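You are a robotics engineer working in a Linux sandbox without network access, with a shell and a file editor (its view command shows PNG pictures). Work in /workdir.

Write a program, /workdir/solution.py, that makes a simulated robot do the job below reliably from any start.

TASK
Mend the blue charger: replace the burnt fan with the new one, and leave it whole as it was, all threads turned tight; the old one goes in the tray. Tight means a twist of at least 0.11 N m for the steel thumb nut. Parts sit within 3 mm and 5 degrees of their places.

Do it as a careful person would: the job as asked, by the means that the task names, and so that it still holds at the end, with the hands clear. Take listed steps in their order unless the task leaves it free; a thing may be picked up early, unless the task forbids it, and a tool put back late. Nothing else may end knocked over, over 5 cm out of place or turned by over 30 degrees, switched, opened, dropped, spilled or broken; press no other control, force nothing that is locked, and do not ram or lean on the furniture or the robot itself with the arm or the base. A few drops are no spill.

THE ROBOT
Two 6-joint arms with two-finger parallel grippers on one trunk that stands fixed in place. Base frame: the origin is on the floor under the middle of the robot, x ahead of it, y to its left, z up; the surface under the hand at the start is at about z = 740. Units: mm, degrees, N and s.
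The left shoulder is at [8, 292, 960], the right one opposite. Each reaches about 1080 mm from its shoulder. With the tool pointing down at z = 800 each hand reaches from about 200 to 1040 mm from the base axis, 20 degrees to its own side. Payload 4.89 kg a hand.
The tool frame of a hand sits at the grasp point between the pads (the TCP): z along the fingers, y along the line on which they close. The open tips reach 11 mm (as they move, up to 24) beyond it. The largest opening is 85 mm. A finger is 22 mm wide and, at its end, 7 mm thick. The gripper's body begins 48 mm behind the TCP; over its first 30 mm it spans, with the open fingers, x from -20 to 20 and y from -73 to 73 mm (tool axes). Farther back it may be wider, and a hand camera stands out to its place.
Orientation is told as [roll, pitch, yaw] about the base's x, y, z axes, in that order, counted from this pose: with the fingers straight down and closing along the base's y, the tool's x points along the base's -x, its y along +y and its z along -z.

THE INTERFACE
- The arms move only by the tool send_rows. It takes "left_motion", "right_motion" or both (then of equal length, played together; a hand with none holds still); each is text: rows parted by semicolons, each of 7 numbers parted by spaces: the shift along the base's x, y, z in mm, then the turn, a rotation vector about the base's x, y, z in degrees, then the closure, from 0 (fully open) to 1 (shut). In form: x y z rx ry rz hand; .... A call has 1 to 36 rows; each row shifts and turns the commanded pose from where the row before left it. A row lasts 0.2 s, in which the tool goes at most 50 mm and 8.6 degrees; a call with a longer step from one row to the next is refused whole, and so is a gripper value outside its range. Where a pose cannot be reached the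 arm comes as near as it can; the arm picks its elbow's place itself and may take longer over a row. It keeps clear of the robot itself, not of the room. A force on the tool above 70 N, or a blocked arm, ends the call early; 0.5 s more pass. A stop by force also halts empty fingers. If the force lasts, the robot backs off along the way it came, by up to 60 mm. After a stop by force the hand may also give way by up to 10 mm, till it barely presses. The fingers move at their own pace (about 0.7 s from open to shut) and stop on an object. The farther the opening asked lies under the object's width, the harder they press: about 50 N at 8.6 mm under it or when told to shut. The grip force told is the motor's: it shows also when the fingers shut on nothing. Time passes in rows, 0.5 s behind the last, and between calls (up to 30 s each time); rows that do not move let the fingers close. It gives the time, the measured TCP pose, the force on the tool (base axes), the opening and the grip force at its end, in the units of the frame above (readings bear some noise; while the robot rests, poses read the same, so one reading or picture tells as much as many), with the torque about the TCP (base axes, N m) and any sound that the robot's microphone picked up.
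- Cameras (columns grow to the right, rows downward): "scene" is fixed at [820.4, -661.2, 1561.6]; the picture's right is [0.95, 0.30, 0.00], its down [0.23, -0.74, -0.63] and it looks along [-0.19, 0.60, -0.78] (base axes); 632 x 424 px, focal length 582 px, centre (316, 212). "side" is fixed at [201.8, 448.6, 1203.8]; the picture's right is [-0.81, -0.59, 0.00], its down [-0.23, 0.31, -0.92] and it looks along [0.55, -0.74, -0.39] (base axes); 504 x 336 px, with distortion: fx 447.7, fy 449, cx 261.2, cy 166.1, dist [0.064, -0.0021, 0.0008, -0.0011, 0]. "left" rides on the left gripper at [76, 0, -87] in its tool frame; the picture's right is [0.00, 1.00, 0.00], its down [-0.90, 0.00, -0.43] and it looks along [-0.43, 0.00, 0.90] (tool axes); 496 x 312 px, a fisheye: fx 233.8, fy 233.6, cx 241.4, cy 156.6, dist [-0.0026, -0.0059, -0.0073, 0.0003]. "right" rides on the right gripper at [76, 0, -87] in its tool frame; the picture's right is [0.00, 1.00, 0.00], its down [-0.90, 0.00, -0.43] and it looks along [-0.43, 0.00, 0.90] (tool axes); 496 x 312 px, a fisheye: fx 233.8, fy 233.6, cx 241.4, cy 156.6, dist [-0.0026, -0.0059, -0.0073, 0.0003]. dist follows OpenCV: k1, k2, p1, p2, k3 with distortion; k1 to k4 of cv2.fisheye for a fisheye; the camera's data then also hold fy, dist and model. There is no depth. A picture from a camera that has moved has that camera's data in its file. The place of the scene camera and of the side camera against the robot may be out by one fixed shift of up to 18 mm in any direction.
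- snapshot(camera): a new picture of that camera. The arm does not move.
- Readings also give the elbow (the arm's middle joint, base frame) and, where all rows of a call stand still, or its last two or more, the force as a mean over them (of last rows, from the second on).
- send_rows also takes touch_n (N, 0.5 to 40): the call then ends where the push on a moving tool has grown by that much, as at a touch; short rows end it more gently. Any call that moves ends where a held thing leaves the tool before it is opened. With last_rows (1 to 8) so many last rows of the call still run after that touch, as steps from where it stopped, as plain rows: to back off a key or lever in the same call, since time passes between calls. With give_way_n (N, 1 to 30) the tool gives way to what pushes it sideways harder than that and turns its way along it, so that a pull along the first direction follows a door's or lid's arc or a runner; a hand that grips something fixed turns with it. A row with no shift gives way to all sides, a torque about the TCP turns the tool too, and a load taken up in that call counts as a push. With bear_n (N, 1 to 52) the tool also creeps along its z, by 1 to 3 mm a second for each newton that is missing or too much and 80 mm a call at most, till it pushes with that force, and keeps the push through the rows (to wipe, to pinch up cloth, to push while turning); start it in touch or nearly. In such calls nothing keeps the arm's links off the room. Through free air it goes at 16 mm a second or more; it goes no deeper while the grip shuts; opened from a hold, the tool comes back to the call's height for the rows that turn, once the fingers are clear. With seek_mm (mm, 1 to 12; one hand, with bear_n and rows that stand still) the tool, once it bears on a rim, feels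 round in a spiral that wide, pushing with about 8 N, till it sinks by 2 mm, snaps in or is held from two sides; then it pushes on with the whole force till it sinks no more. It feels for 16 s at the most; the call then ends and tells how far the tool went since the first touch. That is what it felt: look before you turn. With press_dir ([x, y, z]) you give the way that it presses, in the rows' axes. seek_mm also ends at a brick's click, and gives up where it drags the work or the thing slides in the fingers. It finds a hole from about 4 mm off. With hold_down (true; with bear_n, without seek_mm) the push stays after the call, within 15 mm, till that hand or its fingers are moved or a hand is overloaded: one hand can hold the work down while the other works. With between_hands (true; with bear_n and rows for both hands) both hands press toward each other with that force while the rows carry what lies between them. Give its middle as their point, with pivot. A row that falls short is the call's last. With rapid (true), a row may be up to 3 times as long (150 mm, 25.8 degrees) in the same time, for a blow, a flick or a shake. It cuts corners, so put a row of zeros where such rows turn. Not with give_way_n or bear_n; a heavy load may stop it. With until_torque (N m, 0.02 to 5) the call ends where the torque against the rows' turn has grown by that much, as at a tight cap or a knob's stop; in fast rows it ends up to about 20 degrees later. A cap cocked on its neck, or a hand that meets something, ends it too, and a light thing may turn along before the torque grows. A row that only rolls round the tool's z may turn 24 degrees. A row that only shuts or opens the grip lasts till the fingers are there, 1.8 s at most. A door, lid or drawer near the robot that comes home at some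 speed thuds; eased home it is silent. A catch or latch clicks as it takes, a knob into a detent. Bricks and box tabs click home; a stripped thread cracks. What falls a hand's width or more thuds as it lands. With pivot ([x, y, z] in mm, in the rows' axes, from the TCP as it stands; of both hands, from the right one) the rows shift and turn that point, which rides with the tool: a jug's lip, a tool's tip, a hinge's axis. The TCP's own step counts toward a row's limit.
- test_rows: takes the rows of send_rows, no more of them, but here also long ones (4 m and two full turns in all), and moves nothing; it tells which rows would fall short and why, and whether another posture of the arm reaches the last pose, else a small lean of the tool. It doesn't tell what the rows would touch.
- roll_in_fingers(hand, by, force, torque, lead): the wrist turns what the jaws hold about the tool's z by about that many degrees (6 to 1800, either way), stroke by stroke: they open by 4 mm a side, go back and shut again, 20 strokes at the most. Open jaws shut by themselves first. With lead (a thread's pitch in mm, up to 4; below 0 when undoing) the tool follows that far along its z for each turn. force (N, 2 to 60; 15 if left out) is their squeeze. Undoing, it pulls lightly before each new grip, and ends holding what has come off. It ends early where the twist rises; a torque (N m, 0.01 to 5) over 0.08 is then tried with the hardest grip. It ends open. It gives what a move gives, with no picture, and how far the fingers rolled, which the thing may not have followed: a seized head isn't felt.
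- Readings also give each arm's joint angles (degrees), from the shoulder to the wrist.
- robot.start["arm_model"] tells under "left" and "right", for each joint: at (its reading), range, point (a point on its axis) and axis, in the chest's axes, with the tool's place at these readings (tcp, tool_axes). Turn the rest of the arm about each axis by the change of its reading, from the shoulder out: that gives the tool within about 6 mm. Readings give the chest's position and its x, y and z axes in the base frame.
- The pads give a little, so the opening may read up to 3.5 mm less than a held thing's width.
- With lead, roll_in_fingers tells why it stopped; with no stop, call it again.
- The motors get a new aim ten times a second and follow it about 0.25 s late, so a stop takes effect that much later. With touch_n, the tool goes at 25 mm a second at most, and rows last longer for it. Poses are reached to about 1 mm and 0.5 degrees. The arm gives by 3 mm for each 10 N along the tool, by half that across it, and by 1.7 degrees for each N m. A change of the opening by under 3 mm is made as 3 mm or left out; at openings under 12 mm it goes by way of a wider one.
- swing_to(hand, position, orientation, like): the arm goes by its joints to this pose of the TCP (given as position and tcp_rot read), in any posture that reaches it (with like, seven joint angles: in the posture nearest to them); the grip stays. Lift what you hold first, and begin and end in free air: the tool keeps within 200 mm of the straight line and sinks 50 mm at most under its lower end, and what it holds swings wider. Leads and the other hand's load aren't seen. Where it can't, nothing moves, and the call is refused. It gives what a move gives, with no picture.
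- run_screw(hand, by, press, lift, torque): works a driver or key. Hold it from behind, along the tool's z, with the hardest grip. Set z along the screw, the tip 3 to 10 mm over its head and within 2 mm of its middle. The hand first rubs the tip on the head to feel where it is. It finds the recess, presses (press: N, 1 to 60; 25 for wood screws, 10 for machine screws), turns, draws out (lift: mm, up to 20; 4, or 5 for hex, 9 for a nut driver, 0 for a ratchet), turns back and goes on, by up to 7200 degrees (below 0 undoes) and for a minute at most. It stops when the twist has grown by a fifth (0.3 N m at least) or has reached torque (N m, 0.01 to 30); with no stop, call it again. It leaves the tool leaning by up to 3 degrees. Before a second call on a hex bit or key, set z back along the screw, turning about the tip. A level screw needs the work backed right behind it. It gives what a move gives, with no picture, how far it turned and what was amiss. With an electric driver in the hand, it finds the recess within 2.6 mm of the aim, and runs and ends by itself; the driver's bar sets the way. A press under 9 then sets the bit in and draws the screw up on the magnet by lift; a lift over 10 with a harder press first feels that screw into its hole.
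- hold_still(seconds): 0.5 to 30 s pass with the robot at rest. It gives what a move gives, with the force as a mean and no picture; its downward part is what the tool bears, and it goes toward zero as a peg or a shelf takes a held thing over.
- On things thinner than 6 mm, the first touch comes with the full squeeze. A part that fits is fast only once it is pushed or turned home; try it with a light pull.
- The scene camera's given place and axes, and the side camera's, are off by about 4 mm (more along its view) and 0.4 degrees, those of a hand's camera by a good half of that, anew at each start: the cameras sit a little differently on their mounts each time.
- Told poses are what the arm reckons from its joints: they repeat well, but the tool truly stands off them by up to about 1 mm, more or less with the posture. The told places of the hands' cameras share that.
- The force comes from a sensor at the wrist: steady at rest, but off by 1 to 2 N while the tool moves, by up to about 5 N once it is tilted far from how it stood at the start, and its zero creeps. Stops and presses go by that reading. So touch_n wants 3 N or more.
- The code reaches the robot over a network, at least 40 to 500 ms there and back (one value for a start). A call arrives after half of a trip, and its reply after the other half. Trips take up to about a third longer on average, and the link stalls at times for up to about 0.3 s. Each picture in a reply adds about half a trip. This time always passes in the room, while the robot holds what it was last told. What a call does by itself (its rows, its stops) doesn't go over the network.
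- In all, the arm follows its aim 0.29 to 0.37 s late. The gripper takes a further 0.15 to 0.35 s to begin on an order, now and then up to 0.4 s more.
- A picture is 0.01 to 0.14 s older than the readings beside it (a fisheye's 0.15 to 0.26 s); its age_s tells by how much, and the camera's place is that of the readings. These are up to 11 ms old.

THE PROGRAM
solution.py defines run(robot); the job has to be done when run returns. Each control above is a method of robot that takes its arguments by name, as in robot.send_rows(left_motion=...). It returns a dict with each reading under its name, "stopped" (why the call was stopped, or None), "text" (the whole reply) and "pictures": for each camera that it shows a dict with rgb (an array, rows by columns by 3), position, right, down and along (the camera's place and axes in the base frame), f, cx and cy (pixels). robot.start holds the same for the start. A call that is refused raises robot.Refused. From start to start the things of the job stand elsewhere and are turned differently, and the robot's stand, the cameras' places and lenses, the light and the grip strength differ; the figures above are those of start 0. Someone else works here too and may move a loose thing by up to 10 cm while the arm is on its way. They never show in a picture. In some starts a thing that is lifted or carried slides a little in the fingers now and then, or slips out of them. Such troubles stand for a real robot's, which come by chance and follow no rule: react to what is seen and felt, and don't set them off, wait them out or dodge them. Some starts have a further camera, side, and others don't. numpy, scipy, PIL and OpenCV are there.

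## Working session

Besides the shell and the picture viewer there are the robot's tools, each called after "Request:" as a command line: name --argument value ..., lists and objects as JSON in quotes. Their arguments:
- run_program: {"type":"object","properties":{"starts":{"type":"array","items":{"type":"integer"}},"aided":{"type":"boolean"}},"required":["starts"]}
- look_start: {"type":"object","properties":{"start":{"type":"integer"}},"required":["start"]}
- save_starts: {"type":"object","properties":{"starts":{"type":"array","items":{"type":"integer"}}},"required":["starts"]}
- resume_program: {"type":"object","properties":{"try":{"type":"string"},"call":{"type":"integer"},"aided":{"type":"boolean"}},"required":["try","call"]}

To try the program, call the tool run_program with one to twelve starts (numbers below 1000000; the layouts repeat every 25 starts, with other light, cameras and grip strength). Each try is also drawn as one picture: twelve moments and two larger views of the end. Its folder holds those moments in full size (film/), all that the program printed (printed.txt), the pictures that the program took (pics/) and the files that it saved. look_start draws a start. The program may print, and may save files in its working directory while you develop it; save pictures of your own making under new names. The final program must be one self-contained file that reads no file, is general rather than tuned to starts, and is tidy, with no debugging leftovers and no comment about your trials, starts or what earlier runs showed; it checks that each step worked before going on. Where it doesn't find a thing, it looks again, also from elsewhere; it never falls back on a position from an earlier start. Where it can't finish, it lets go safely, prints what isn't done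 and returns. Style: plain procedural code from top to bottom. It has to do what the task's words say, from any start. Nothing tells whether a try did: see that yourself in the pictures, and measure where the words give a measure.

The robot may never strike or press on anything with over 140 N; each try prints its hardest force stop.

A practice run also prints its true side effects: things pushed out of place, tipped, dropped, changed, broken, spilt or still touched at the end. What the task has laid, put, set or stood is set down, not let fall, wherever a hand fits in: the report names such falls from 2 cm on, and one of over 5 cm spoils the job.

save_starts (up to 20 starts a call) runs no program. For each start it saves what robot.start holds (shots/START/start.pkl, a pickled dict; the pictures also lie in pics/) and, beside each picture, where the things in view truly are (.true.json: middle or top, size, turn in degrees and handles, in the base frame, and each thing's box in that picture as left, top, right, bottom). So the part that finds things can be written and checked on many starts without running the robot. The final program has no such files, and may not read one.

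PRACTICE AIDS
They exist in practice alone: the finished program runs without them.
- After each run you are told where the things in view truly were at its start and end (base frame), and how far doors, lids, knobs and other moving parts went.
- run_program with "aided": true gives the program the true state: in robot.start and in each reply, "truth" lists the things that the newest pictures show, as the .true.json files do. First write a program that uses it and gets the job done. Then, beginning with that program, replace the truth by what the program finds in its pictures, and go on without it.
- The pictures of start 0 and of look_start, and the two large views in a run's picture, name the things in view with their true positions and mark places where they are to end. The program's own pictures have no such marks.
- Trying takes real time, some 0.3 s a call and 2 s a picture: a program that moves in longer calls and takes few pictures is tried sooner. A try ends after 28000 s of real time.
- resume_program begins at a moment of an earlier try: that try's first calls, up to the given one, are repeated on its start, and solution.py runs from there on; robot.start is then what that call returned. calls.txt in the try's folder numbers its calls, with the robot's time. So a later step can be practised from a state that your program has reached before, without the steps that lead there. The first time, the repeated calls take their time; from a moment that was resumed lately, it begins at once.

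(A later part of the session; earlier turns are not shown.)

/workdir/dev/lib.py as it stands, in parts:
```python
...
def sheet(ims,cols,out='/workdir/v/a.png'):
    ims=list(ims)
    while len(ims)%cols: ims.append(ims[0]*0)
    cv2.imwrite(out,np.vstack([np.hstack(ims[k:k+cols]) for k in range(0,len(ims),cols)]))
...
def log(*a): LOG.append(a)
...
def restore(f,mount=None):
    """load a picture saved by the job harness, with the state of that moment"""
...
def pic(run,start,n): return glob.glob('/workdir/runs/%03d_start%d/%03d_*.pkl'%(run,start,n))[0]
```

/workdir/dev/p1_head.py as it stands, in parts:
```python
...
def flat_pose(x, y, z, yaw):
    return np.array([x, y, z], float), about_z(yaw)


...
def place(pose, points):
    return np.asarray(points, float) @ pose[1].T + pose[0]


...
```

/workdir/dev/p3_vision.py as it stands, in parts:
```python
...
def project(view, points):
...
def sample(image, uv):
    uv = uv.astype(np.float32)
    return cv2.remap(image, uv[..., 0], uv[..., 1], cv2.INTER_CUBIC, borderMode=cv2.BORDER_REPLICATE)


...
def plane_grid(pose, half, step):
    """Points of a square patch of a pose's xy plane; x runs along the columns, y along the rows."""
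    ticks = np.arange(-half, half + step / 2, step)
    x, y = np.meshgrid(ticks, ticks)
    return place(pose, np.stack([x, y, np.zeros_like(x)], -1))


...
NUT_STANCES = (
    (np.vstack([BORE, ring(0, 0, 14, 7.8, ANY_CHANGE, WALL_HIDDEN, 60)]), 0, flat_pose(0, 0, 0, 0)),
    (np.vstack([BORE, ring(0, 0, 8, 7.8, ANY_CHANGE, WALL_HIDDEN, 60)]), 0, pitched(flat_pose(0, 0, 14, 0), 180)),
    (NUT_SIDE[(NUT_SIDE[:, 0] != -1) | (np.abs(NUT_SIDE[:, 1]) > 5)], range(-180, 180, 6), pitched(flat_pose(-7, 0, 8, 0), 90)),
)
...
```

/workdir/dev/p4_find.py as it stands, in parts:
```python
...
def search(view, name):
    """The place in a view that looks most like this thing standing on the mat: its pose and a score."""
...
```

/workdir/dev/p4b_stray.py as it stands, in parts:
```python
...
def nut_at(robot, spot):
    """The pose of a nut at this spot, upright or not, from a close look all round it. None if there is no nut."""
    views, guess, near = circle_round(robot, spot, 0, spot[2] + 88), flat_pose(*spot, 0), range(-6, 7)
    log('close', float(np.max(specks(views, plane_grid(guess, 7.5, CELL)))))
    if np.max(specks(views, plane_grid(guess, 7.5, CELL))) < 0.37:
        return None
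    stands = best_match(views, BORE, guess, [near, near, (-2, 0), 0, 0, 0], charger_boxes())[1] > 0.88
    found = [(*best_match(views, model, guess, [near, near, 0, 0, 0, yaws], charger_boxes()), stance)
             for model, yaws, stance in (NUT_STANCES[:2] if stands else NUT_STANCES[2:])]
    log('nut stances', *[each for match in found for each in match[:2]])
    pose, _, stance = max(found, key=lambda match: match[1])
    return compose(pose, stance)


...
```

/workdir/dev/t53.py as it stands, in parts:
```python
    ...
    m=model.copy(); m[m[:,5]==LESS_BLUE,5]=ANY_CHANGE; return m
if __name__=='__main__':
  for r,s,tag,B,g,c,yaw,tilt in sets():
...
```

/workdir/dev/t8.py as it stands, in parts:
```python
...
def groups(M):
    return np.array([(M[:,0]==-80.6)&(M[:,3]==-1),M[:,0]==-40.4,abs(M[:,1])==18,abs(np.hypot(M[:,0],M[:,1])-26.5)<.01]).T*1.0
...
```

View /workdir/v/a.png

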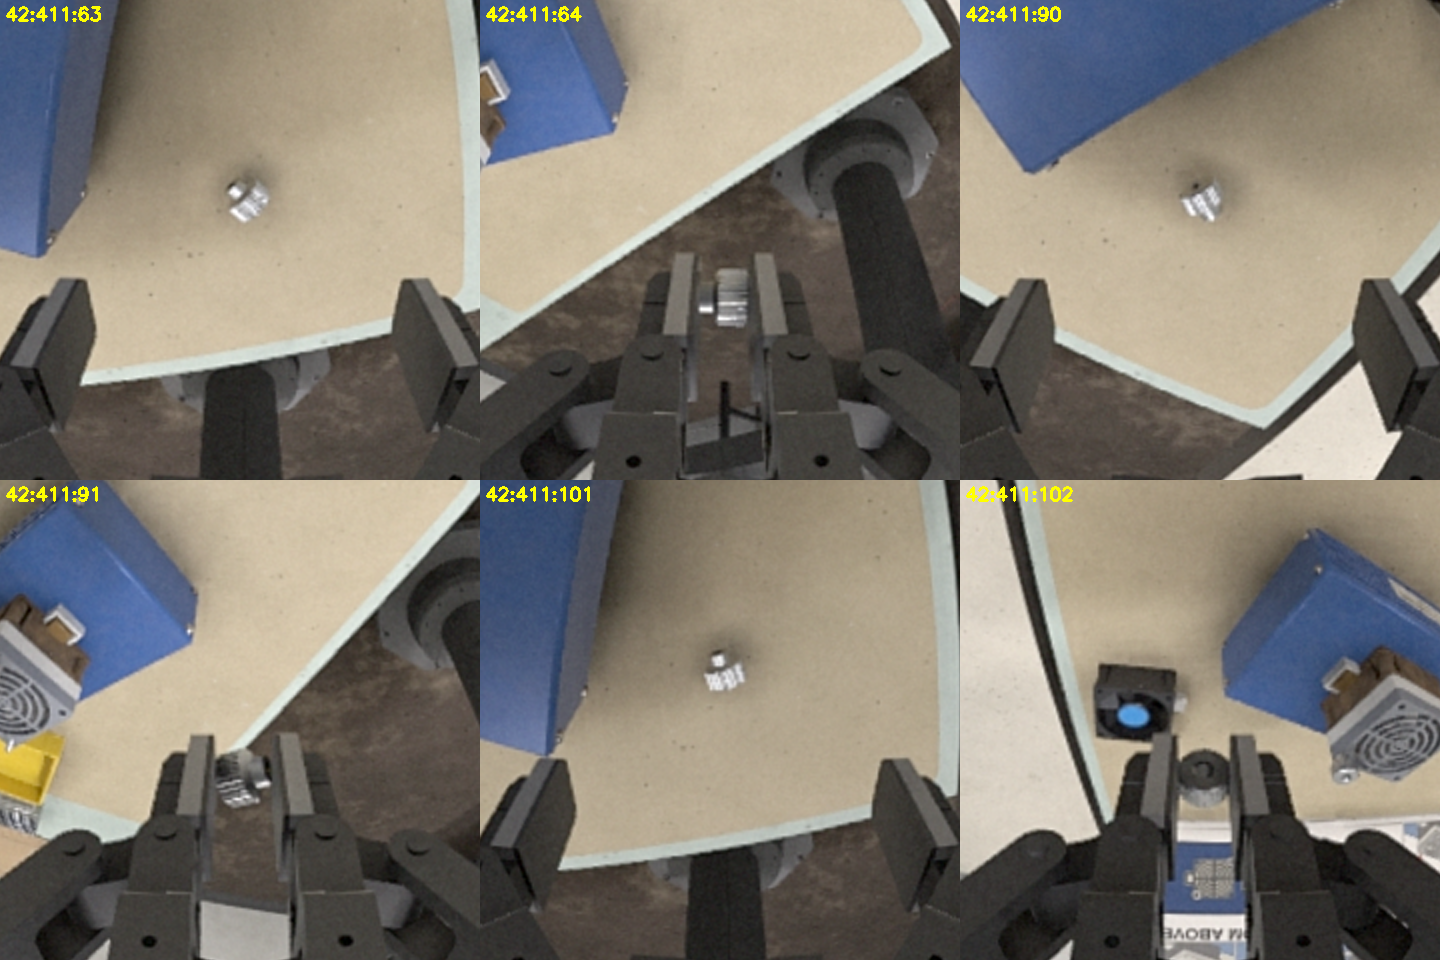

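```bash
cd /workdir/dev; cat > t60.py <<'EOF'
from lib import *
import re,sys
def cases():
    out=[]
    for run,s in [(42,411),(42,404),(41,402),(41,417)]:
        for l in open('/workdir/runs/%03d_start%d/log.txt'%(run,s)):
            if 'nut stances' in l and l.count('(')==1:
                n=int(l.split()[2][1:]); m=re.search(r'\(([-\d.]+) ([-\d.]+) ([-\d.]+) \| ([-\d.]+)\) ([\d.]+)',l)
                out.append((run,s,n,flat_pose(*map(float,m.groups()[:4])),float(m[5])))
    return out
def ortho(v,c,z,half=16,step=0.25):
    g=plane_grid(flat_pose(c[0],c[1],z,0),half,step)
    return sample(v['rgb'],project(v,g))
if __name__=='__main__':
  ims=[]
  for run,s,n,p,sc in cases():
    vs=[restore(pic(run,s,k)) for k in range(n-7,n+1)]
    im=np.mean([ortho(v,p[0],p[0][2]+9) for v in vs],0)
    im=np.ascontiguousarray((255*(np.clip(im,0,255)[...,::-1]/255)**0.9).astype(np.uint8))
    for q in place(p,NUT_STANCES[2][0][:,:3]): cv2.circle(im,tuple(int(x) for x in (q-p[0])[:2]*4+64),1,(0,0,255),-1)
    cv2.putText(im,'%d:%d %.2f'%(s,n,sc),(2,12),0,0.4,(255,0,0),1); ims.append(im)
  sheet(ims,10)
EOF
python3 t60.py
```

```text
(no output)
```

View /workdir/v/a.png

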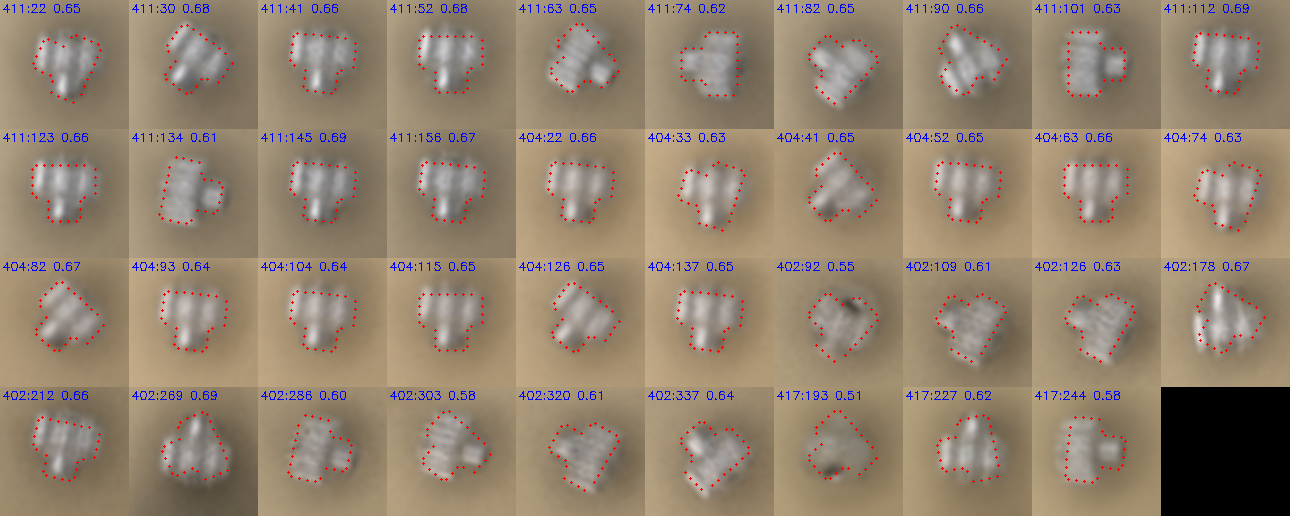

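```bash
cd /workdir/dev; cat mk.sh; wc -l p1_head.py p2_motion.py p3_vision.py p4_find.py p4b_stray.py p5_job.py harness.py; grep -n GAP_THEN *.py
```

```text
#!/bin/bash
# usage: mk.sh experiment.py
cd /workdir/dev; cat p1_head.py p2_motion.py p3_vision.py p4_find.py p4b_stray.py p5_job.py harness.py "$@" > ../solution.py; python3 -m py_compile ../solution.py
  169 p1_head.py
  157 p2_motion.py
  271 p3_vision.py
  329 p4_find.py
  179 p4b_stray.py
  581 p5_job.py
   31 harness.py
 1717 total
e13.py:20:    global GAP_THEN, any_grips
e13.py:29:            GAP_THEN = rng.choice([-1, 0.7])
e13.py:37:                log('T held', GAP_THEN, nut_truth(robot), compose(state['hand'], state['grip']), tilt_of(compose(state['hand'], state['grip'])))
p5_job.py:8:GAP_THEN = -1
p5_job.py:222:                          for up, gap in ((up_now, 0.5), (up_then, -5 if tilt else GAP_THEN))))
```

```bash
cd /workdir/dev; cat p1_head.py p2_motion.py
```

```text
"""Replace the burnt fan of the blue charger, with the right arm and its hand camera.

Lengths are in mm and angles in degrees. A pose is a pair (place, axes). The frame of a
part lies in the middle of its underside, that of the charger in the middle of its top;
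x points to the plug and its socket. The guard and the filter under it are carried as one
part, the cover, unless a mishap parts them.
"""
import itertools
import math

import cv2
import numpy as np
from scipy.optimize import least_squares
from scipy.spatial.transform import Rotation

# The work.
MAT_Z = 742.0
TRAY_Z = MAT_Z + 4.0
DECK_Z = MAT_Z + 56.0
STUD_Z = DECK_Z + 51.5
STUDS = {'nut 1': (-25.0, -25.0), 'nut 2': (25.0, 25.0)}
SEAT_Z = {'old fan': DECK_Z, 'new fan': DECK_Z, 'cover': DECK_Z + 25, 'filter': DECK_Z + 25, 'guard': DECK_Z + 35,
          'nut': DECK_Z + 43}
BOXES = {
    'charger': ((-88, -54, -56), (88, 54, 0)),
    'tray': ((-52, -60, 0), (52, 60, 24)),
    'old fan': ((-30, -30, 0), (30, 30, 25)),
    'new fan': ((-30, -30, 0), (30, 30, 25)),
    'cover': ((-30, -30, 0), (30, 30, 18)),
    'filter': ((-30, -30, 0), (30, 30, 10)),
    'guard': ((-30, -30, 0), (30, 30, 8)),
    'nut': ((-8, -8, 0), (8, 8, 14)),
}
TRAY_WALLS = (((-52, -60, 0), (-48, 60, 24)), ((48, -60, 0), (52, 60, 24)),
              ((-52, -60, 0), (52, -56, 24)), ((-52, 56, 0), (52, 60, 24)))
SOCKET = (37.0, 0.0, 0.0)
PITCH = 0.8
BOARD_SLOPE = 1.5

# The robot.
FULLY_OPEN = 85.0
HAND_LENGTH = 242.0
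ARM_LENGTH = 920.0
WRIST_OFFSET = 133.3
WRIST_LIMIT = 165.0
CAMERA_OFFSET = 76.0
TOOL_DOWN = np.diag([-1.0, 1.0, -1.0])
LEFT_PARKED = (450.0, 480.0, 1080.0)
TRAVEL_Z, VIEW_Z, LOOKOUT_Z = 905.0, 915.0, 1050.0
AREA_MIDDLE, AREA_HALF, CELL = (750.0, -80.0), 450.0, 2.5

state = {}


class Failed(Exception):
    """A step could not be done."""


class Missing(Exception):
    """A thing is nowhere to be found."""


def kind(name):
    return name.rstrip(' 12')


def members(name):
    return ['filter', 'guard'] if name == 'cover' else [name]


def breadth(name):
    return 2 * BOXES[kind(name)][1][1]


def height(name):
    return BOXES[kind(name)][1][2]


def corners(name):
    return np.array(list(itertools.product(*zip(*BOXES[kind(name)]))), float)


# ---------------------------------------------------------------- geometry

def turn(rotvec):
    return Rotation.from_rotvec(np.asarray(rotvec, float), degrees=True).as_matrix()


def turn_of(axes):
    return Rotation.from_matrix(axes).as_rotvec(degrees=True)


def about_z(angle):
    return turn([0, 0, angle])


def wrap(angle, period=360.0):
    return (angle + period / 2) % period - period / 2


def flat_pose(x, y, z, yaw):
    return np.array([x, y, z], float), about_z(yaw)


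def yaw_of(pose):
    return math.degrees(math.atan2(pose[1][1, 0], pose[1][0, 0]))


def tilt_of(pose):
    return math.degrees(math.acos(np.clip(pose[1][2, 2], -1, 1)))


def place(pose, points):
    return np.asarray(points, float) @ pose[1].T + pose[0]


def local(pose, points):
    return (np.asarray(points, float) - pose[0]) @ pose[1]


def compose(a, b):
    return place(a, b[0]), a[1] @ b[1]


def relative(a, b):
    """Pose b in the frame of pose a."""
    return local(a, b[0]), a[1].T @ b[1]


def inverse(pose):
    return relative(pose, flat_pose(0, 0, 0, 0))


def nudged(pose, change):
    """A pose after a shift and a turn, both in the base's axes."""
    return pose[0] + change[:3], turn(change[3:]) @ pose[1]


def raised(pose, by):
    return pose[0] + [0, 0, by], pose[1]


def turned(pose, angle):
    return pose[0], pose[1] @ about_z(angle)


def nearest_quarter(pose, other):
    """A pose after so many quarter turns that it is most like another."""
    return max((turned(pose, angle) for angle in (0, 90, 180, 270)), key=lambda each: np.sum(each[1] * other[1]))


def pitched(pose, angle):
    return pose[0], pose[1] @ turn([0, angle, 0])


def apart(a, b):
    """The level distance between two poses."""
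    return math.hypot(*(a[0] - b[0])[:2])


def outside(name, pose, points):
    """How far points lie outside the footprint of a thing."""
    return (np.abs(local(flat_pose(*pose[0], yaw_of(pose)), points)[..., :2]) - BOXES[kind(name)][1][:2]).max(-1)


def tip_reach(width):
    """How far the finger tips stand beyond the TCP at this opening."""
    return float(np.interp(width, [0, 18, 25, 40, 60, 70, 85], [23.7, 23.6, 23.3, 21.9, 18.4, 15.8, 11.0]))


# ---------------------------------------------------------------- motion
# The hand's pose has its z upward, so that its yaw and tilt read like those of a part.
# Its camera stands on the side of -x.

def note(reply):
    """Keep the newest readings of the right hand."""
    axes = Rotation.from_euler('xyz', reply['right_tcp_rot'], degrees=True).as_matrix()
    state.update(reply=reply, hand=(np.array(reply['right_position'], float), axes), width=reply['right_grip_width'],
                 wrist=reply['right_joint angles'][-1])
    if reply.get('stopped') or 'aim' not in state:
        state['aim'] = state['hand']
    return reply


def is_gripped(name):
    return state['width'] > breadth(name) - 5


def send(robot, steps, **options):
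    """Play rows of shift and turn at the opening last asked. Tells whether they were stopped."""
    steps = np.diff(np.round(np.cumsum(steps, 0), 1), axis=0, prepend=0)
    closure = 1 - state['opening'] / FULLY_OPEN
    text = '; '.join(' '.join('%.1f' % value for value in step) + ' %.3f' % closure for step in steps)
    for step in steps:
        state['aim'] = nudged(state['aim'], step)
    stopped = bool(note(robot.send_rows(right_motion=text, **options))['stopped'])
    if state['held'] and not is_gripped(state['held']):
        raise Failed('the %s slipped out of the fingers' % state['held'])
    return stopped


def set_fingers(robot, opening):
    state['opening'] = opening
    send(robot, [np.zeros(6)])


def wrist_angle(pose):
    """The angle of the arm's last joint with the hand at this pose."""
    x, y, _ = place(pose, [0, 0, HAND_LENGTH]) - state['shoulder']
    bearing = math.atan2(y, x) - math.asin(WRIST_OFFSET / max(math.hypot(x, y), WRIST_OFFSET))
    x, y, _ = np.cross([-math.sin(bearing), math.cos(bearing), 0], pose[1][:, 2]) @ pose[1]
    return math.degrees(math.atan2(y, x))


def with_wrist(pose, angle):
    """The same pose, turned so that the arm's last joint stands at this angle."""
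    return turned(pose, wrist_angle(pose) - angle)


def stretch(pose):
    """How far from the shoulder this pose of the hand puts the wrist."""
    return np.linalg.norm(place(pose, [0, 0, HAND_LENGTH]) - state['shoulder'])


def within_reach(pose):
    """The pose itself or, where that is too far, the same with the hand leaning outward."""
    outward = pose[0] - state['shoulder']
    axis = np.array([outward[1], -outward[0], 0]) / math.hypot(outward[0], outward[1])
    for angle in np.arange(0, 35, 0.25):
        leaning = pose[0], turn(angle * axis) @ pose[1]
        if stretch(leaning) <= ARM_LENGTH:
            break
    return leaning


def path(start, goal, count):
    """So many steps from one pose to another: straight, and the way round that the wrist allows."""
    lean = np.cross(start[1][:, 2], goal[1][:, 2])
    lean *= math.degrees(math.atan2(np.linalg.norm(lean), start[1][:, 2] @ goal[1][:, 2])) / (np.linalg.norm(lean) + 1e-12)
    aim, steps = start, []
    for part in np.arange(1, count + 1) / count:
        pose = with_wrist(nudged(start, part * np.r_[goal[0] - start[0], lean]),
                          (1 - part) * wrist_angle(start) + part * wrist_angle(goal))
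        steps.append(np.round(np.r_[pose[0] - aim[0], turn_of(pose[1] @ aim[1].T)], 1))
        aim = nudged(aim, steps[-1])
    return steps


def move(robot, goal, step=45.0, rest=1, **options):
    """Go to a pose of the hand. Tells whether something stopped it on the way."""
    count = max(1, math.ceil(np.linalg.norm(goal[0] - state['aim'][0]) / step))
    while True:
        steps = path(state['aim'], goal, count)
        excess = max(np.linalg.norm(row[3:]) for row in steps) / 8.2
        if excess <= 1:
            break
        count = math.ceil(count * excess)
    steps += [np.zeros(6)] * rest
    return any(send(robot, steps[first:first + 36], **options) for first in range(0, len(steps), 36))


def go(robot, goal, **options):
    """Move through free air, and make sure of getting there."""
    goal = within_reach(goal)
    for _ in range(2):
        if move(robot, goal, **options):
            raise Failed('the hand met something on its way')
        if np.linalg.norm(goal[0] - state['hand'][0]) < 5:
            return
        state['aim'] = state['hand']
    raise Failed('the hand could not reach its aim')


def feel(robot, goal, step, force):
    """Go slowly toward a pose. Tells whether a touch came first."""
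    return move(robot, within_reach(goal), step=step, touch_n=force)


def aim_at_height(z):
    return raised(state['aim'], z - state['aim'][0][2])


def settle(robot, goal, within):
    """Correct what the arm's friction leaves over between the hand and a pose."""
    for _ in range(5):
        miss = np.r_[goal[0] - state['hand'][0], turn_of(goal[1] @ state['hand'][1].T)]
        if math.hypot(miss[0], miss[1]) <= within and np.abs(miss[3:]).max() <= 0.5:
            break
        send(robot, [0.6 * miss, np.zeros(6)])


def line_up(robot, goal):
    go(robot, goal)
    settle(robot, within_reach(goal), 0.3)


def free_height():
    """The height at which the hand, with what it holds, passes over everything."""
    return TRAVEL_Z + 35 * bool(state['astray'])


def rise(robot):
    if state['aim'][0][2] < free_height() - 3:
        go(robot, aim_at_height(free_height()), step=30, rest=0)


def travel(robot, goal):
    """Go up, across and down to a pose in free air."""
    rise(robot)
    if goal[0][2] < free_height():
        go(robot, raised(goal, free_height() - goal[0][2]), rest=0)
    go(robot, goal)


def roll(robot, angle, per_row, lead=0.0, **options):
    """Turn the hand about its own axis, along a thread of this lead. Tells whether it was stopped."""
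    count = max(1, math.ceil(abs(angle) / per_row))
    axis = state['aim'][1][:, 2]
    return send(robot, [np.r_[0, 0, lead / 360, axis] * angle / count] * count + [np.zeros(6)], **options)


def park_left_arm(robot):
    shift = np.array(LEFT_PARKED) - state['reply']['left_position']
    count = max(1, math.ceil(np.linalg.norm(shift) / 40))
    note(robot.send_rows(left_motion='; '.join(['%.1f %.1f %.1f 0 0 0 0' % tuple(shift / count)] * count)))
```

```bash
cd /workdir/dev; cat p5_job.py | head -330
```

```text
# ---------------------------------------------------------------- taking and holding

GRIP_DEPTH = {'old fan': 22.0, 'new fan': 22.0, 'cover': 19.0, 'filter': 19.0, 'guard': 19.0, 'nut': 25.5}
LEAN_BACK, LEAN_OVER = -32.0, 62.0
LEAST_ROOM = 5.0
GAP_THEN = -1


def open_width(name):
    return breadth(name) + 12


def seat(name):
    """The pose that a part has in the whole charger."""
    return compose(state['things']['charger'], flat_pose(*STUDS.get(name, (0, 0)), SEAT_Z[kind(name)] - DECK_Z, 0))


def grip_on(name, part, angle=0):
    """The hand's pose for gripping an upright part, turned against it by an angle."""
    return turned(raised(part, GRIP_DEPTH[kind(name)]), angle)


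def grip_angles(name):
    """The turns against a loose part at which it may be gripped. The cover, gripped crosswise, gets squared up."""
    return {'nut': range(0, 360, 30), 'cover': (90, 270)}.get(kind(name), range(0, 360, 180 if 'fan' in name else 90))


def room_to_grip(name, pose):
    return max(clearance(within_reach(grip_on(name, pose, angle)), open_width(name), name) for angle in grip_angles(name))


def lowest(name, pose):
    """The height of a part's lowest point."""
    return place(pose, corners(name))[:, 2].min()


def hand_for(target):
    """The hand's pose that brings the held part to a target, with its lowest point at the target's height."""
    hand = within_reach(compose(target, inverse(state['grip'])))
    part = compose(hand, state['grip'])
    return hand[0] + np.r_[(target[0] - part[0])[:2], target[0][2] - lowest(state['held'], part)], hand[1]


def shut_on(robot, name):
    set_fingers(robot, 0)
    if not -4 < state['width'] - breadth(name) < 2.5:
        raise Failed('the fingers missed the %s' % name)


def grasp(robot, name, hand, above):
    """Lower the open fingers round a part from so far above, and shut them."""
    line_up(robot, raised(hand, above))
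    if feel(robot, aim_at_height(hand[0][2] + state['aim'][0][2] - state['hand'][0][2]), 3, 5):
        raise Failed('the fingers met something beside the %s' % name)
    shut_on(robot, name)


def forget(name):
    """Note that a part is no longer where it was."""
    state['things'].pop(name, None)
    for key in ('stack', 'nuts', 'done'):
        state[key] = [other for other in state[key] if other not in members(name)]


def hold(name, grip):
    forget(name)
    state.update(held=name, grip=grip)


def draw_up(robot, by):
    """Go up, at first so far with a light pull only."""
    if feel(robot, raised(state['aim'], by), 3, 25):
        raise Failed('something holds the hand down')
    rise(robot)


def release(robot):
    name, state['held'] = state['held'], None
    set_fingers(robot, open_width(name))


def filter_shows(view, cover):
    """Whether the filter's wall shows under the guard's: lighter than that, and of nearly the same hue."""
    walls = place(cover, [[(-30, y, z) for y in range(-20, 21, 4)] for z in (5, 14.5)])
    light, cool, _ = np.subtract(*np.median(tones(sample(view['soft'], project(view, walls))), 1))
    log('walls', float(light), float(cool))
    return light > 0.15 and -0.19 < cool < 0.1


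def measure_grip(robot):
    """See how the held part sits in the fingers now. Gives the view."""
    name, hand, view = state['held'], state['hand'], look(robot)
    model, boxes, view['boxes'] = HELD_MODELS[kind(name)], view['boxes'], []
    quarter = 90 * round(yaw_of(state['grip']) / 90)
    pose = compose(hand, flat_pose(state['grip'][0][0] * (kind(name) == 'nut'), 0, -GRIP_DEPTH[kind(name)], 0))
    if kind(name) == 'nut':
        pose, score = best_match([view], model, pose, [0, 0, np.arange(-9, 5, 0.5), 0, 0, 0])
        pose, share = fit_edges(view, model, pose, [0, 0.3, 1, 0, 0, 0], reaches=(2, 2))
    else:
        pose, score = best_match([view], model, pose, [range(-8, 9), [-0.8, 0, 0.8], range(-16, 5), 0, range(-12, 13, 3), 0])
        pose, share = fit_edges(view, model, pose, [2, 1, 2, 0.5, 3, 1])
        grip = relative(hand, pose)
        if tilt_of(grip) < 1.2:
            pose, share = fit_edges(view, model, compose(hand, flat_pose(*grip[0], yaw_of(grip))), [2, 1, 2, 0, 0, 1])
    log('grip', name, relative(hand, pose), tilt_of(relative(hand, pose)), score, share)
    if score < 0.6 or share < 0.3:
        raise Failed('the %s does not sit right in the fingers' % name)
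    state['grip'] = turned(relative(hand, pose), quarter)
    if name == 'cover' and not filter_shows(view, pose):
        raise Failed('the filter is gone from under the guard')
    view['boxes'] = boxes
    return view


def check_unmoved(view, name):
    """Make sure that a thing stands where it stood. Gives its pose in this view."""
    pose = measure(view, name, state['things'][name])
    if pose is None or apart(pose, state['things'][name]) > 3.5:
        raise Failed('the %s has moved' % name)
    return pose


def pick_up(robot, name):
    """Pick a loose part up, with a grip that also suits its place on the charger."""
    def worth(angle):
        at_seat = 0 if kind(name) == 'nut' else merit(grip_on(name, seat(name), angle), breadth(name), 'charger')
        return merit(grip_on(name, state['things'][name], angle), open_width(name), name) + at_seat

    if 'fan' in name:
        find_fan(robot, name)
    if room_to_grip(name, state['things'][name]) < LEAST_ROOM:
        raise Failed('there is no room to grip the %s' % name)
    angle = max(grip_angles(name), key=worth)
    set_fingers(robot, open_width(name))
    travel(robot, raised(grip_on(name, state['things'][name], angle), height(name) + 20))
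    part = check_unmoved(look(robot), name)
    grasp(robot, name, grip_on(name, part, angle), height(name) + 8)
    grip = relative(state['hand'], part)
    hold(name, flat_pose(grip[0][0], 0, grip[0][2], 0 if kind(name) == 'nut' else -angle))
    rise(robot)


def lift_off(robot, name):
    """Draw the topmost part up off the studs."""
    angle = max((0, 180), key=lambda angle: merit(grip_on(name, seat(name), angle), open_width(name), 'charger'))
    find_studs(robot, yaw_of(seat(name)) + angle)
    part = seat(name)
    set_fingers(robot, open_width(name))
    travel(robot, raised(grip_on(name, part, angle), STUD_Z - part[0][2] + 15))
    check_unmoved(look(robot), 'charger')
    grasp(robot, name, grip_on(name, part, angle), height(name) + 8)
    hold(name, relative(grip_on(name, part, angle), part))
    draw_up(robot, STUD_Z + 6 - part[0][2])


def regrip(robot, nut, wrist):
    """Open, turn the wrist back to this angle, and shut on the nut again, with the finger tips clear of the guard."""
    set_fingers(robot, breadth(nut) + 9)
    z = max(state['hand'][0][2], grip_on(nut, seat(nut))[0][2] + 0.8)
    if z > state['hand'][0][2] + 1:
        move(robot, raised(state['aim'], z - state['hand'][0][2]))
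    roll(robot, state['wrist'] - wrist, 23.5)
    settle(robot, within_reach(flat_pose(*seat(nut)[0][:2], z, yaw_of(state['hand']))), 0.5)
    shut_on(robot, nut)


def comes_free(robot):
    """Pull lightly at the gripped nut. If its thread holds it, go back."""
    before = state['aim']
    held_fast = feel(robot, raised(before, 10), 1, 4)
    log('pull', held_fast)
    if held_fast:
        move(robot, before)
    return not held_fast


def unscrew(robot, nut):
    """Turn a nut off its stud, stroke by stroke, and lift it."""
    find_studs(robot, yaw_of(with_wrist(seat(nut), WRIST_LIMIT)))
    hand = with_wrist(grip_on(nut, seat(nut)), WRIST_LIMIT)
    set_fingers(robot, open_width(nut))
    travel(robot, raised(hand, 25))
    check_unmoved(look(robot), 'charger')
    grasp(robot, nut, hand, 22)
    for stroke in range(14):
        if stroke:
            regrip(robot, nut, WRIST_LIMIT)
        roll(robot, state['wrist'] + WRIST_LIMIT, 20 if stroke else 10, PITCH * (stroke < 7))
        if stroke >= 6 and comes_free(robot):
            hold(nut, flat_pose(0, 0, -GRIP_DEPTH['nut'], 0))
            rise(robot)
            return
    raise Failed('the %s does not come off' % nut)


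def stance(grip):
    """How nearly upright a part gripped so can be stood on the mat: its tilt, and the hand's pitch for that."""
    upright = math.degrees(math.atan2(-grip[1][0, 2], grip[1][2, 2]))
    tilt = next(tilt for tilt in (0, 90, -90, 180) if LEAN_BACK <= wrap(upright + tilt) <= LEAN_OVER + 10 * (tilt == 0))
    return abs(tilt), min(wrap(upright + tilt), LEAN_OVER)


def any_grips(name):
    """Ways to grip a part however it lies, no deeper than lets the tips pass neither a plug, nor the surface under
    it now, nor the mat when it is stood again. Each is the hand's pose, the grip and how good a hold it gives."""
    tip, half = tip_reach(breadth(name) - 3), breadth(name) / 2
    tips = np.array([(x, y, -tip) for x in (-11, 11) for y in (-half - 8, half + 8)])
    plugs = np.reshape([(x, 0, z) for x in (-8, 0, 8) for z in (0, 12.5, 25) if 'fan' in name], (-1, 3))
    gripped = [(x, 0, z) for x in range(-26, 27, 2) for z in (0, height(name))]
    if kind(name) == 'nut':
        gripped = [(0, 0, z) for z in range(6, 15)]
    for angle, pitch in itertools.product(range(0, 360, 30 if kind(name) == 'nut' else 90), range(-180, 180, 10)):
        part, axes = turned(state['things'][name], angle), turn([0, -pitch, 0])
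        tilt, lean = stance((None, axes))
        up_now, up_then = (part[1] @ axes.T)[2], turn([0, lean, 0])[2]
        for aside in np.linspace(-0.8 * half, 0.8 * half, 13) if up_now[2] > 0.74 else ():
            at_tips = [aside, 0, -tip] - axes[:, 2] * height(name) / 2, axes
            depth = min(12, *(-tip - 1 - z for x, _, z in place(at_tips, plugs) if abs(x) < 13),
                        *(((tips @ up).min() - (place(at_tips, corners(name)) @ up).min() - gap) / up[2]
                          for up, gap in ((up_now, 0.5), (up_then, -5 if tilt else GAP_THEN))))
            for less in (0, 7, 14):
                grip = raised(at_tips, depth - less)
                x, _, z = place(grip, gripped).T
                covered, hand = np.minimum(11 - np.abs(x), z + tip).max(), compose(part, inverse(grip))
                if covered > 2:
                    yield hand, turned(grip, -angle), (3 * min(covered, 7) - 0.5 * (tilt + less)
                                                       - 0.1 * (tilt_of(hand) + abs(lean) + abs(aside)))


def fetch(robot, name):
    """Pick up a part that lies amiss, in a grip that brings it nearer to upright. A grip that failed counts less."""
    def worth(way):
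        tried = sum(apart(way[0], hand) < 12 and np.linalg.norm(turn_of(way[0][1] @ hand[1].T)) < 25 for hand in state['tried'])
        return way[2] + merit(way[0], open_width(name), name) - 20 * tried

    ways = list(any_grips(name))
    if not ways:
        raise Failed('the %s offers no grip' % name)
    hand, grip, _ = max(ways, key=worth)
    log('fetch', name, hand, tilt_of(hand), grip, stance(grip), _, clearance(hand, open_width(name), name))
    state['tried'].append(hand)
    above = place(state['things'][name], corners(name))[:, 2].max() + 32 - hand[0][2]
    while clearance(within_reach(raised(hand, above)), open_width(name), name) < 12:
        above += 5
    set_fingers(robot, open_width(name))
    travel(robot, raised(hand, above + 10))
    grasp(robot, name, hand, above)
    hold(name, grip)
    draw_up(robot, 25)


# ---------------------------------------------------------------- putting down

def set_down(robot, target):
    """Lower the held part till it stands at the target, and let go. A stray part is set down by touch alone."""
    name = state['held']
    travel(robot, raised(hand_for(target), free_height() - hand_for(target)[0][2]))
    if not state['astray']:
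        measure_grip(robot)
    hand = hand_for(target)
    go(robot, raised(hand, free_height() - hand[0][2]))
    touched = feel(robot, raised(hand, 14), 5, 7) or feel(robot, raised(hand, -25), 1.5, 3.5)
    if not state['astray']:
        measure_grip(robot)
    part = compose(state['hand'], state['grip'])
    log('down', name, touched, part, lowest(name, part))
    above = lowest(name, part) - target[0][2]
    if not touched or (above > 13 if state['astray'] else abs(above) > 5):
        raise Failed('the %s did not come to stand' % name)
    release(robot)
    state['things'][name] = flat_pose(*part[0][:2], target[0][2], yaw_of(part))
    rise(robot)


def park(robot, name):
    """Stand the held part on a free piece of the mat, well off its rim. A steep lean goes to the arm's right."""
    points, free, lean = area_grid(MAT_Z), state['bare'].copy(), stance(state['grip'])[1]
    for other, pose in state['things'].items():
        if other != name:
            free &= outside(other, pose, points) > (20 if other == 'new fan' or other in state['astray'] else 8)
    room, inland = (CELL * cv2.distanceTransform(zone.astype(np.uint8), cv2.DIST_L2, 5) for zone in (free, state['area']))
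    from_charger, from_shoulder = (np.linalg.norm((points - point)[..., :2], axis=-1)
                                   for point in (state['things']['charger'][0], state['shoulder']))
    worth = (1.5 * np.minimum(room, 42 + breadth(name) / 2) + 0.3 * np.minimum(inland, 130)
             - 0.1 * from_charger - 0.3 * np.maximum(0, from_shoulder - 820))
    spots = sorted(zip(worth[::4, ::4][free[::4, ::4]], points[::4, ::4][free[::4, ::4]]), key=lambda spot: -spot[0])
    choices = []
    for value, spot in spots[:600 if lean > 35 else 30]:
        for wrist in (90,) if lean > 35 else range(-150, 151, 20):
            target = spot, pitched(with_wrist(flat_pose(*spot, 0), wrist), lean)[1] @ state['grip'][1]
            for_later = 2 * min(room_to_grip(name, target), 20) if name == 'cover' else 0
            choices.append((value + for_later + merit(hand_for(target), open_width(name), name), target))
    if not choices:
        raise Failed('there is no room on the mat')
    target = max(choices, key=lambda choice: choice[0])[1]
    log('park', name, target, lean, clearance(hand_for(target), open_width(name), name))
    state['bare'] &= np.linalg.norm((points - target[0])[..., :2], axis=-1) > 12
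    set_down(robot, target)


def is_in_tray(name):
    return np.abs(local(state['things']['tray'], state['things'][name][0])[:2]).max() < 28


def check_in_tray(robot, name):
    find(robot, 'tray')
    find(robot, name)
    if not is_in_tray(name):
        raise Failed('the %s is not in the tray' % name)


def put_in_tray(robot, name):
    """Set the held fan down in the middle of the tray, with the fingers along its longer side."""
    find(robot, 'tray')
    floor = raised(state['things']['tray'], TRAY_Z - MAT_Z)
    target = max((compose(turned(floor, angle), flat_pose(-4.5, 0, 0, 0)) for angle in (0, 180)),
                 key=lambda pose: merit(hand_for(pose), open_width(name), 'tray'))
    set_down(robot, target)
    check_in_tray(robot, name)
    state['done'].append(name)


def onto_studs(robot, target, depth):
    """Bring the held part over the studs' tips, and lower it onto them by this depth."""
    over = raised(target, STUD_Z + 4.5 - target[0][2])
    travel(robot, raised(hand_for(over), 14))
    check_unmoved(measure_grip(robot), 'charger')
    line_up(robot, hand_for(over))
```

```bash
cd /workdir/dev; tail -n +331 p5_job.py; cat harness.py
```

```text
    start = state['hand'][0][2]
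    touched = feel(robot, raised(state['aim'], -4.5 - depth), 1.2, 3)
    log('tips', touched, start - state['hand'][0][2] - 4.5)
    return touched


def seek_studs(robot):
    send(robot, [np.zeros(6)] * 2, bear_n=8, seek_mm=3)
    state['aim'] = state['hand']
    log('seek', state['hand'])


def held_height(robot):
    """The height of the held nut's underside. In the fingers it can only have slid down."""
    before = state['grip'][0][2]
    measure_grip(robot)
    return state['hand'][0][2] + min(before, state['grip'][0][2])


def on_studs(robot, name):
    """Look whether a part sits on the studs, on top of what is known to be there."""
    if kind(name) != 'nut':
        try:
            return fit_stack(find(robot, 'charger'), name)[1] > 0.8
        except Missing:
            return False
    view = find_studs(robot, yaw_of(state['things']['charger']))
    near = (-0.7, 0, 0.7)
    pose, score = best_match([view], LOOSE_MODELS['nut'], seat(name), [near, near, np.arange(-1, 7, 0.5), 0, 0, 0])
    log('nut there', name, relative(state['things']['charger'], pose), score)
    return score > 0.6


def slide_on(robot, name):
    """Slide the held part down the studs, press it home and let go."""
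    find_studs(robot, yaw_of(seat(name)) - yaw_of(state['grip']))
    if onto_studs(robot, seat(name), 7) and feel(robot, raised(state['aim'], -6), 1, 7):
        seek_studs(robot)
    home = SEAT_Z[name] - state['grip'][0][2]
    if state['hand'][0][2] > home + 4:
        feel(robot, aim_at_height(home + 2), 2.5, 8)
    touched = feel(robot, aim_at_height(home - 8), 1, 12 if name == 'new fan' else 6)
    view, near, part = look(robot), np.arange(-2, 2.1, 0.5), compose(state['hand'], state['grip'])
    view['boxes'] = []
    yaw = yaw_of(part) + wrap(yaw_of(seat(name)) - yaw_of(part), 90)
    pose, score = best_match([view], STACK_MODELS[name], flat_pose(*part[0][:2], DECK_Z, yaw),
                             [near, near, np.arange(-2, 12, 0.5), 0, 0, (-0.7, 0, 0.7)])
    log('home', name, touched, state['hand'][0][2] - home, pose[0][2] - DECK_Z, score)
    if not touched or score < 0.6 or pose[0][2] > DECK_Z + 2.5:
        raise Failed('the %s did not go home' % name)
    release(robot)
    rise(robot)
    if not on_studs(robot, name):
        raise Failed('the %s does not sit on the studs' % name)
    state['stack'] += members(name)


def screw_on(robot, nut):
    """Set the held nut on its stud, turn it down and make it tight."""
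    find_studs(robot, yaw_of(with_wrist(seat(nut), -WRIST_LIMIT)))
    touched = onto_studs(robot, with_wrist(seat(nut), -WRIST_LIMIT), 10)
    z = held_height(robot)
    if touched and z > STUD_Z - 2:
        seek_studs(robot)
        z = held_height(robot)
    log('nut on', touched, z)
    if not touched or not SEAT_Z['nut'] + 1.5 < z < STUD_Z - 1.5:
        raise Failed('the %s did not find its stud' % nut)
    state['held'] = None
    state['nuts'].append(nut)
    move(robot, raised(state['aim'], -1))
    total = 0
    for stroke in range(12):
        if stroke:
            regrip(robot, nut, -WRIST_LIMIT)
        before = state['wrist']
        seated = roll(robot, before - WRIST_LIMIT, 20 if total < 1500 else 12, PITCH, until_torque=0.09)
        total += state['wrist'] - before
        log('stroke', total, seated)
        if seated:
            break
        if stroke == 1 and comes_free(robot):
            hold(nut, flat_pose(0, 0, -GRIP_DEPTH['nut'], 0))
            raise Failed('the thread of the %s did not catch' % nut)
    if not seated or total < 1000:
        raise Failed('the %s did not run down its thread' % nut)
    tighten(robot, nut)
    set_fingers(robot, open_width(nut))
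    rise(robot)
    state['done'].append(nut)


def tighten(robot, nut):
    """Turn a seated nut till a fresh grip meets well over the twist asked for at once."""
    for _ in range(8):
        regrip(robot, nut, 0)
        stopped = roll(robot, -100, 3, until_torque=0.22)
        log('tighten', stopped, state['wrist'])
        regrip(robot, nut, 0)
        firm = roll(robot, -16, 2, until_torque=0.14)
        log('firm', firm, state['wrist'])
        if firm:
            roll(robot, -12, 2)
            return
    raise Failed('the %s does not get tight' % nut)


# ---------------------------------------------------------------- the job

TASKS = {
    'old fan': (put_in_tray, 'put the burnt fan in the tray'),
    'new fan': (slide_on, 'fit the new fan'),
    'filter': (slide_on, 'put the filter back'),
    'guard': (slide_on, 'put the guard back'),
    'nut 1': (screw_on, 'screw the first nut tight'),
    'nut 2': (screw_on, 'screw the second nut tight'),
}
MOVES, MISHAPS = 150, 16


def unfinished():
    """The parts that are not yet where they are to end, in the order of the work."""
    fitted = [] if 'old fan' in state['stack'] else state['stack']
    return [name for name in TASKS if name not in fitted + state['done']]


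def next_part():
    """The part that the work asks for next, or None if all are in place."""
    if 'old fan' in state['stack']:
        top = (state['stack'] + state['nuts'][::-1])[-1]
        return 'cover' if top == 'guard' else top
    name = next(iter(unfinished()), None)
    return 'cover' if name == 'filter' and 'cover' in (state['held'], *state['things']) else name


def recover(robot, name):
    """After a mishap with a part, get the hand clear. The part is astray till it is seen again."""
    state['aim'] = state['hand']
    if state['held'] and not is_gripped(state['held']):
        state['held'] = None
    if state['held'] == 'cover':
        state.update(held='guard', grip=compose(state['grip'], flat_pose(0, 0, height('filter'), 0)))
    last_seen = state['things'].get(name, flat_pose(*state['hand'][0][:2], MAT_Z, 0))
    forget(name)
    for part in members(name):
        state['astray'].add(part)
        state['things'][part] = last_seen
    if not state['held']:
        set_fingers(robot, min(FULLY_OPEN, state['width'] + 12))
    draw_up(robot, np.clip(STUD_Z + 40 - state['hand'][0][2], 1, 60))


def gather(robot):
    """See where a stray part is: on the studs, upright on the mat with room to grip it, or else to be fetched."""
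    astray = state['astray']
    for name in ('cover', *TASKS):
        comes_next = SEAT_Z[kind(name)] == DECK_Z + sum(height(part) for part in state['stack'])
        if astray.issuperset(members(name)) and comes_next and on_studs(robot, name):
            for part in members(name):
                forget(part)
                astray.remove(part)
                state['nuts' if part in STUDS else 'stack'].append(part)
    if not astray:
        return
    name = locate(robot)
    pose = state['things'][name]
    in_tray = name == 'old fan' and is_in_tray(name)
    flat = flat_pose(*pose[0][:2], TRAY_Z if in_tray else MAT_Z, yaw_of(pose))
    if tilt_of(pose) < 4 and pose[0][2] < flat[0][2] + 2.5 and (in_tray or room_to_grip(name, flat) > LEAST_ROOM + 1):
        state['things'][name] = flat
        astray.remove(name)
        if in_tray:
            state['done'].append(name)
    else:
        fetch(robot, name)


def advance(robot, name):
    """Do the next move with this part."""
    if state['held'] and (state['astray'] or name != next_part()):
        park(robot, name)
    elif state['held']:
        TASKS[members(name)[0]][0](robot, name)
    elif state['astray']:
        gather(robot)
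    elif name in state['nuts']:
        unscrew(robot, name)
    elif members(name)[0] in state['stack']:
        lift_off(robot, name)
    else:
        pick_up(robot, name)


def mend(robot):
    """Go on move by move, and after a mishap from how things then stand, till a last look finds all in place."""
    name, upset, mishaps = None, False, 0
    for _ in range(MOVES):
        try:
            if upset:
                recover(robot, name)
                upset = False
            name = state['held'] or min(state['astray'], default=None) or next_part()
            log('NEXT', name, state['held'], state['astray'])
            if name:
                advance(robot, name)
                continue
            for name in STUDS:
                if not on_studs(robot, name):
                    raise Failed('the %s is not on its stud' % name)
            name = 'old fan'
            check_in_tray(robot, name)
            return
        except (Failed, robot.Refused) as trouble:
            print('Mishap: %s.' % trouble)
            upset, mishaps = True, mishaps + 1
            if mishaps == MISHAPS:
                break
    raise Failed('too much went wrong')


def let_go(robot):
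    """Set down what the hand holds, and get clear of the work."""
    state['aim'] = state['hand']
    if state['held'] and is_gripped(state['held']):
        state['astray'].add(state['held'])
        try:
            park(robot, state['held'])
        except (Failed, robot.Refused):
            state['held'] = None
            feel(robot, aim_at_height(MAT_Z + 12), 2, 4)
    state['held'] = None
    set_fingers(robot, min(FULLY_OPEN, state['width'] + 12))
    move(robot, within_reach(aim_at_height(max(state['aim'][0][2], 1000))))


def run(robot):
    start = robot.start
    state.clear()
    state.update(opening=FULLY_OPEN, mount=np.zeros(6), held=None, things={}, astray=set(), tried=[],
                 stack=['old fan', 'filter', 'guard'], nuts=list(STUDS), done=[],
                 shoulder=start['chest position'] + np.array(start['arm_model']['right']['point'][0]) @ start['chest axes'])
    note(start)
    try:
        park_left_arm(robot)
        survey(robot)
        calibrate(robot)
        mend(robot)
        print('Done: the new fan is in, both nuts are tight and the burnt fan is in the tray.')
    except (Failed, Missing, robot.Refused) as trouble:
        print('Stopped: %s. Not done: %s.' % (trouble, ', '.join(TASKS[name][1] for name in unfinished()) or 'the last check'))
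    let_go(robot)

# ---- development harness
import pickle, sys
_n = [0]
_look = look
def look(robot):
    view = _look(robot)
    _n[0] += 1
    pickle.dump(dict(pic=view['picture'], read={k: v for k, v in state['reply'].items() if k not in ('pictures', 'truth', 'arm_model')}, truth=state['reply'].get('truth'),
                     state={k: v for k, v in state.items() if k not in ('reply', 'bare', 'area')}, maps={k: np.packbits(state[k]) for k in ('bare', 'area') if k in state}),
                open('%03d_%s.pkl' % (_n[0], sys._getframe(1).f_code.co_name), 'wb'))
    return view
def fmt(x):
    if isinstance(x, tuple) and len(x) == 2 and hasattr(x[0], 'shape'): return '(%.1f %.1f %.1f | %.1f)' % (*x[0], yaw_of(x))
    if isinstance(x, float): return '%.2f' % x
    return str(x)
_calls = [0]
_note = note
def note(reply):
    _calls[0] += 1
    if reply.get('sound') or (reply.get('stopped') and 'changed' not in reply['stopped'] and 'torque grew' not in reply['stopped']):
        state['reply'] = reply
        log('!!', reply.get('sound'), (reply.get('stopped') or '')[:200], reply['right_position'], reply['right_force'], reply['right_grip_width'])
    return _note(reply)
def log(*a):
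    with open('log.txt', 'a') as f:
        f.write('%4.0fs c%d p%d %s\n' % (state['reply']['clock'], _calls[0] - 1 + _n[0], _n[0], ' '.join(fmt(x) for x in a)))
_print = print
def print(*a):
    log('PRINT', *a); _print(*a)
np.set_printoptions(precision=2, suppress=True, linewidth=200)
```

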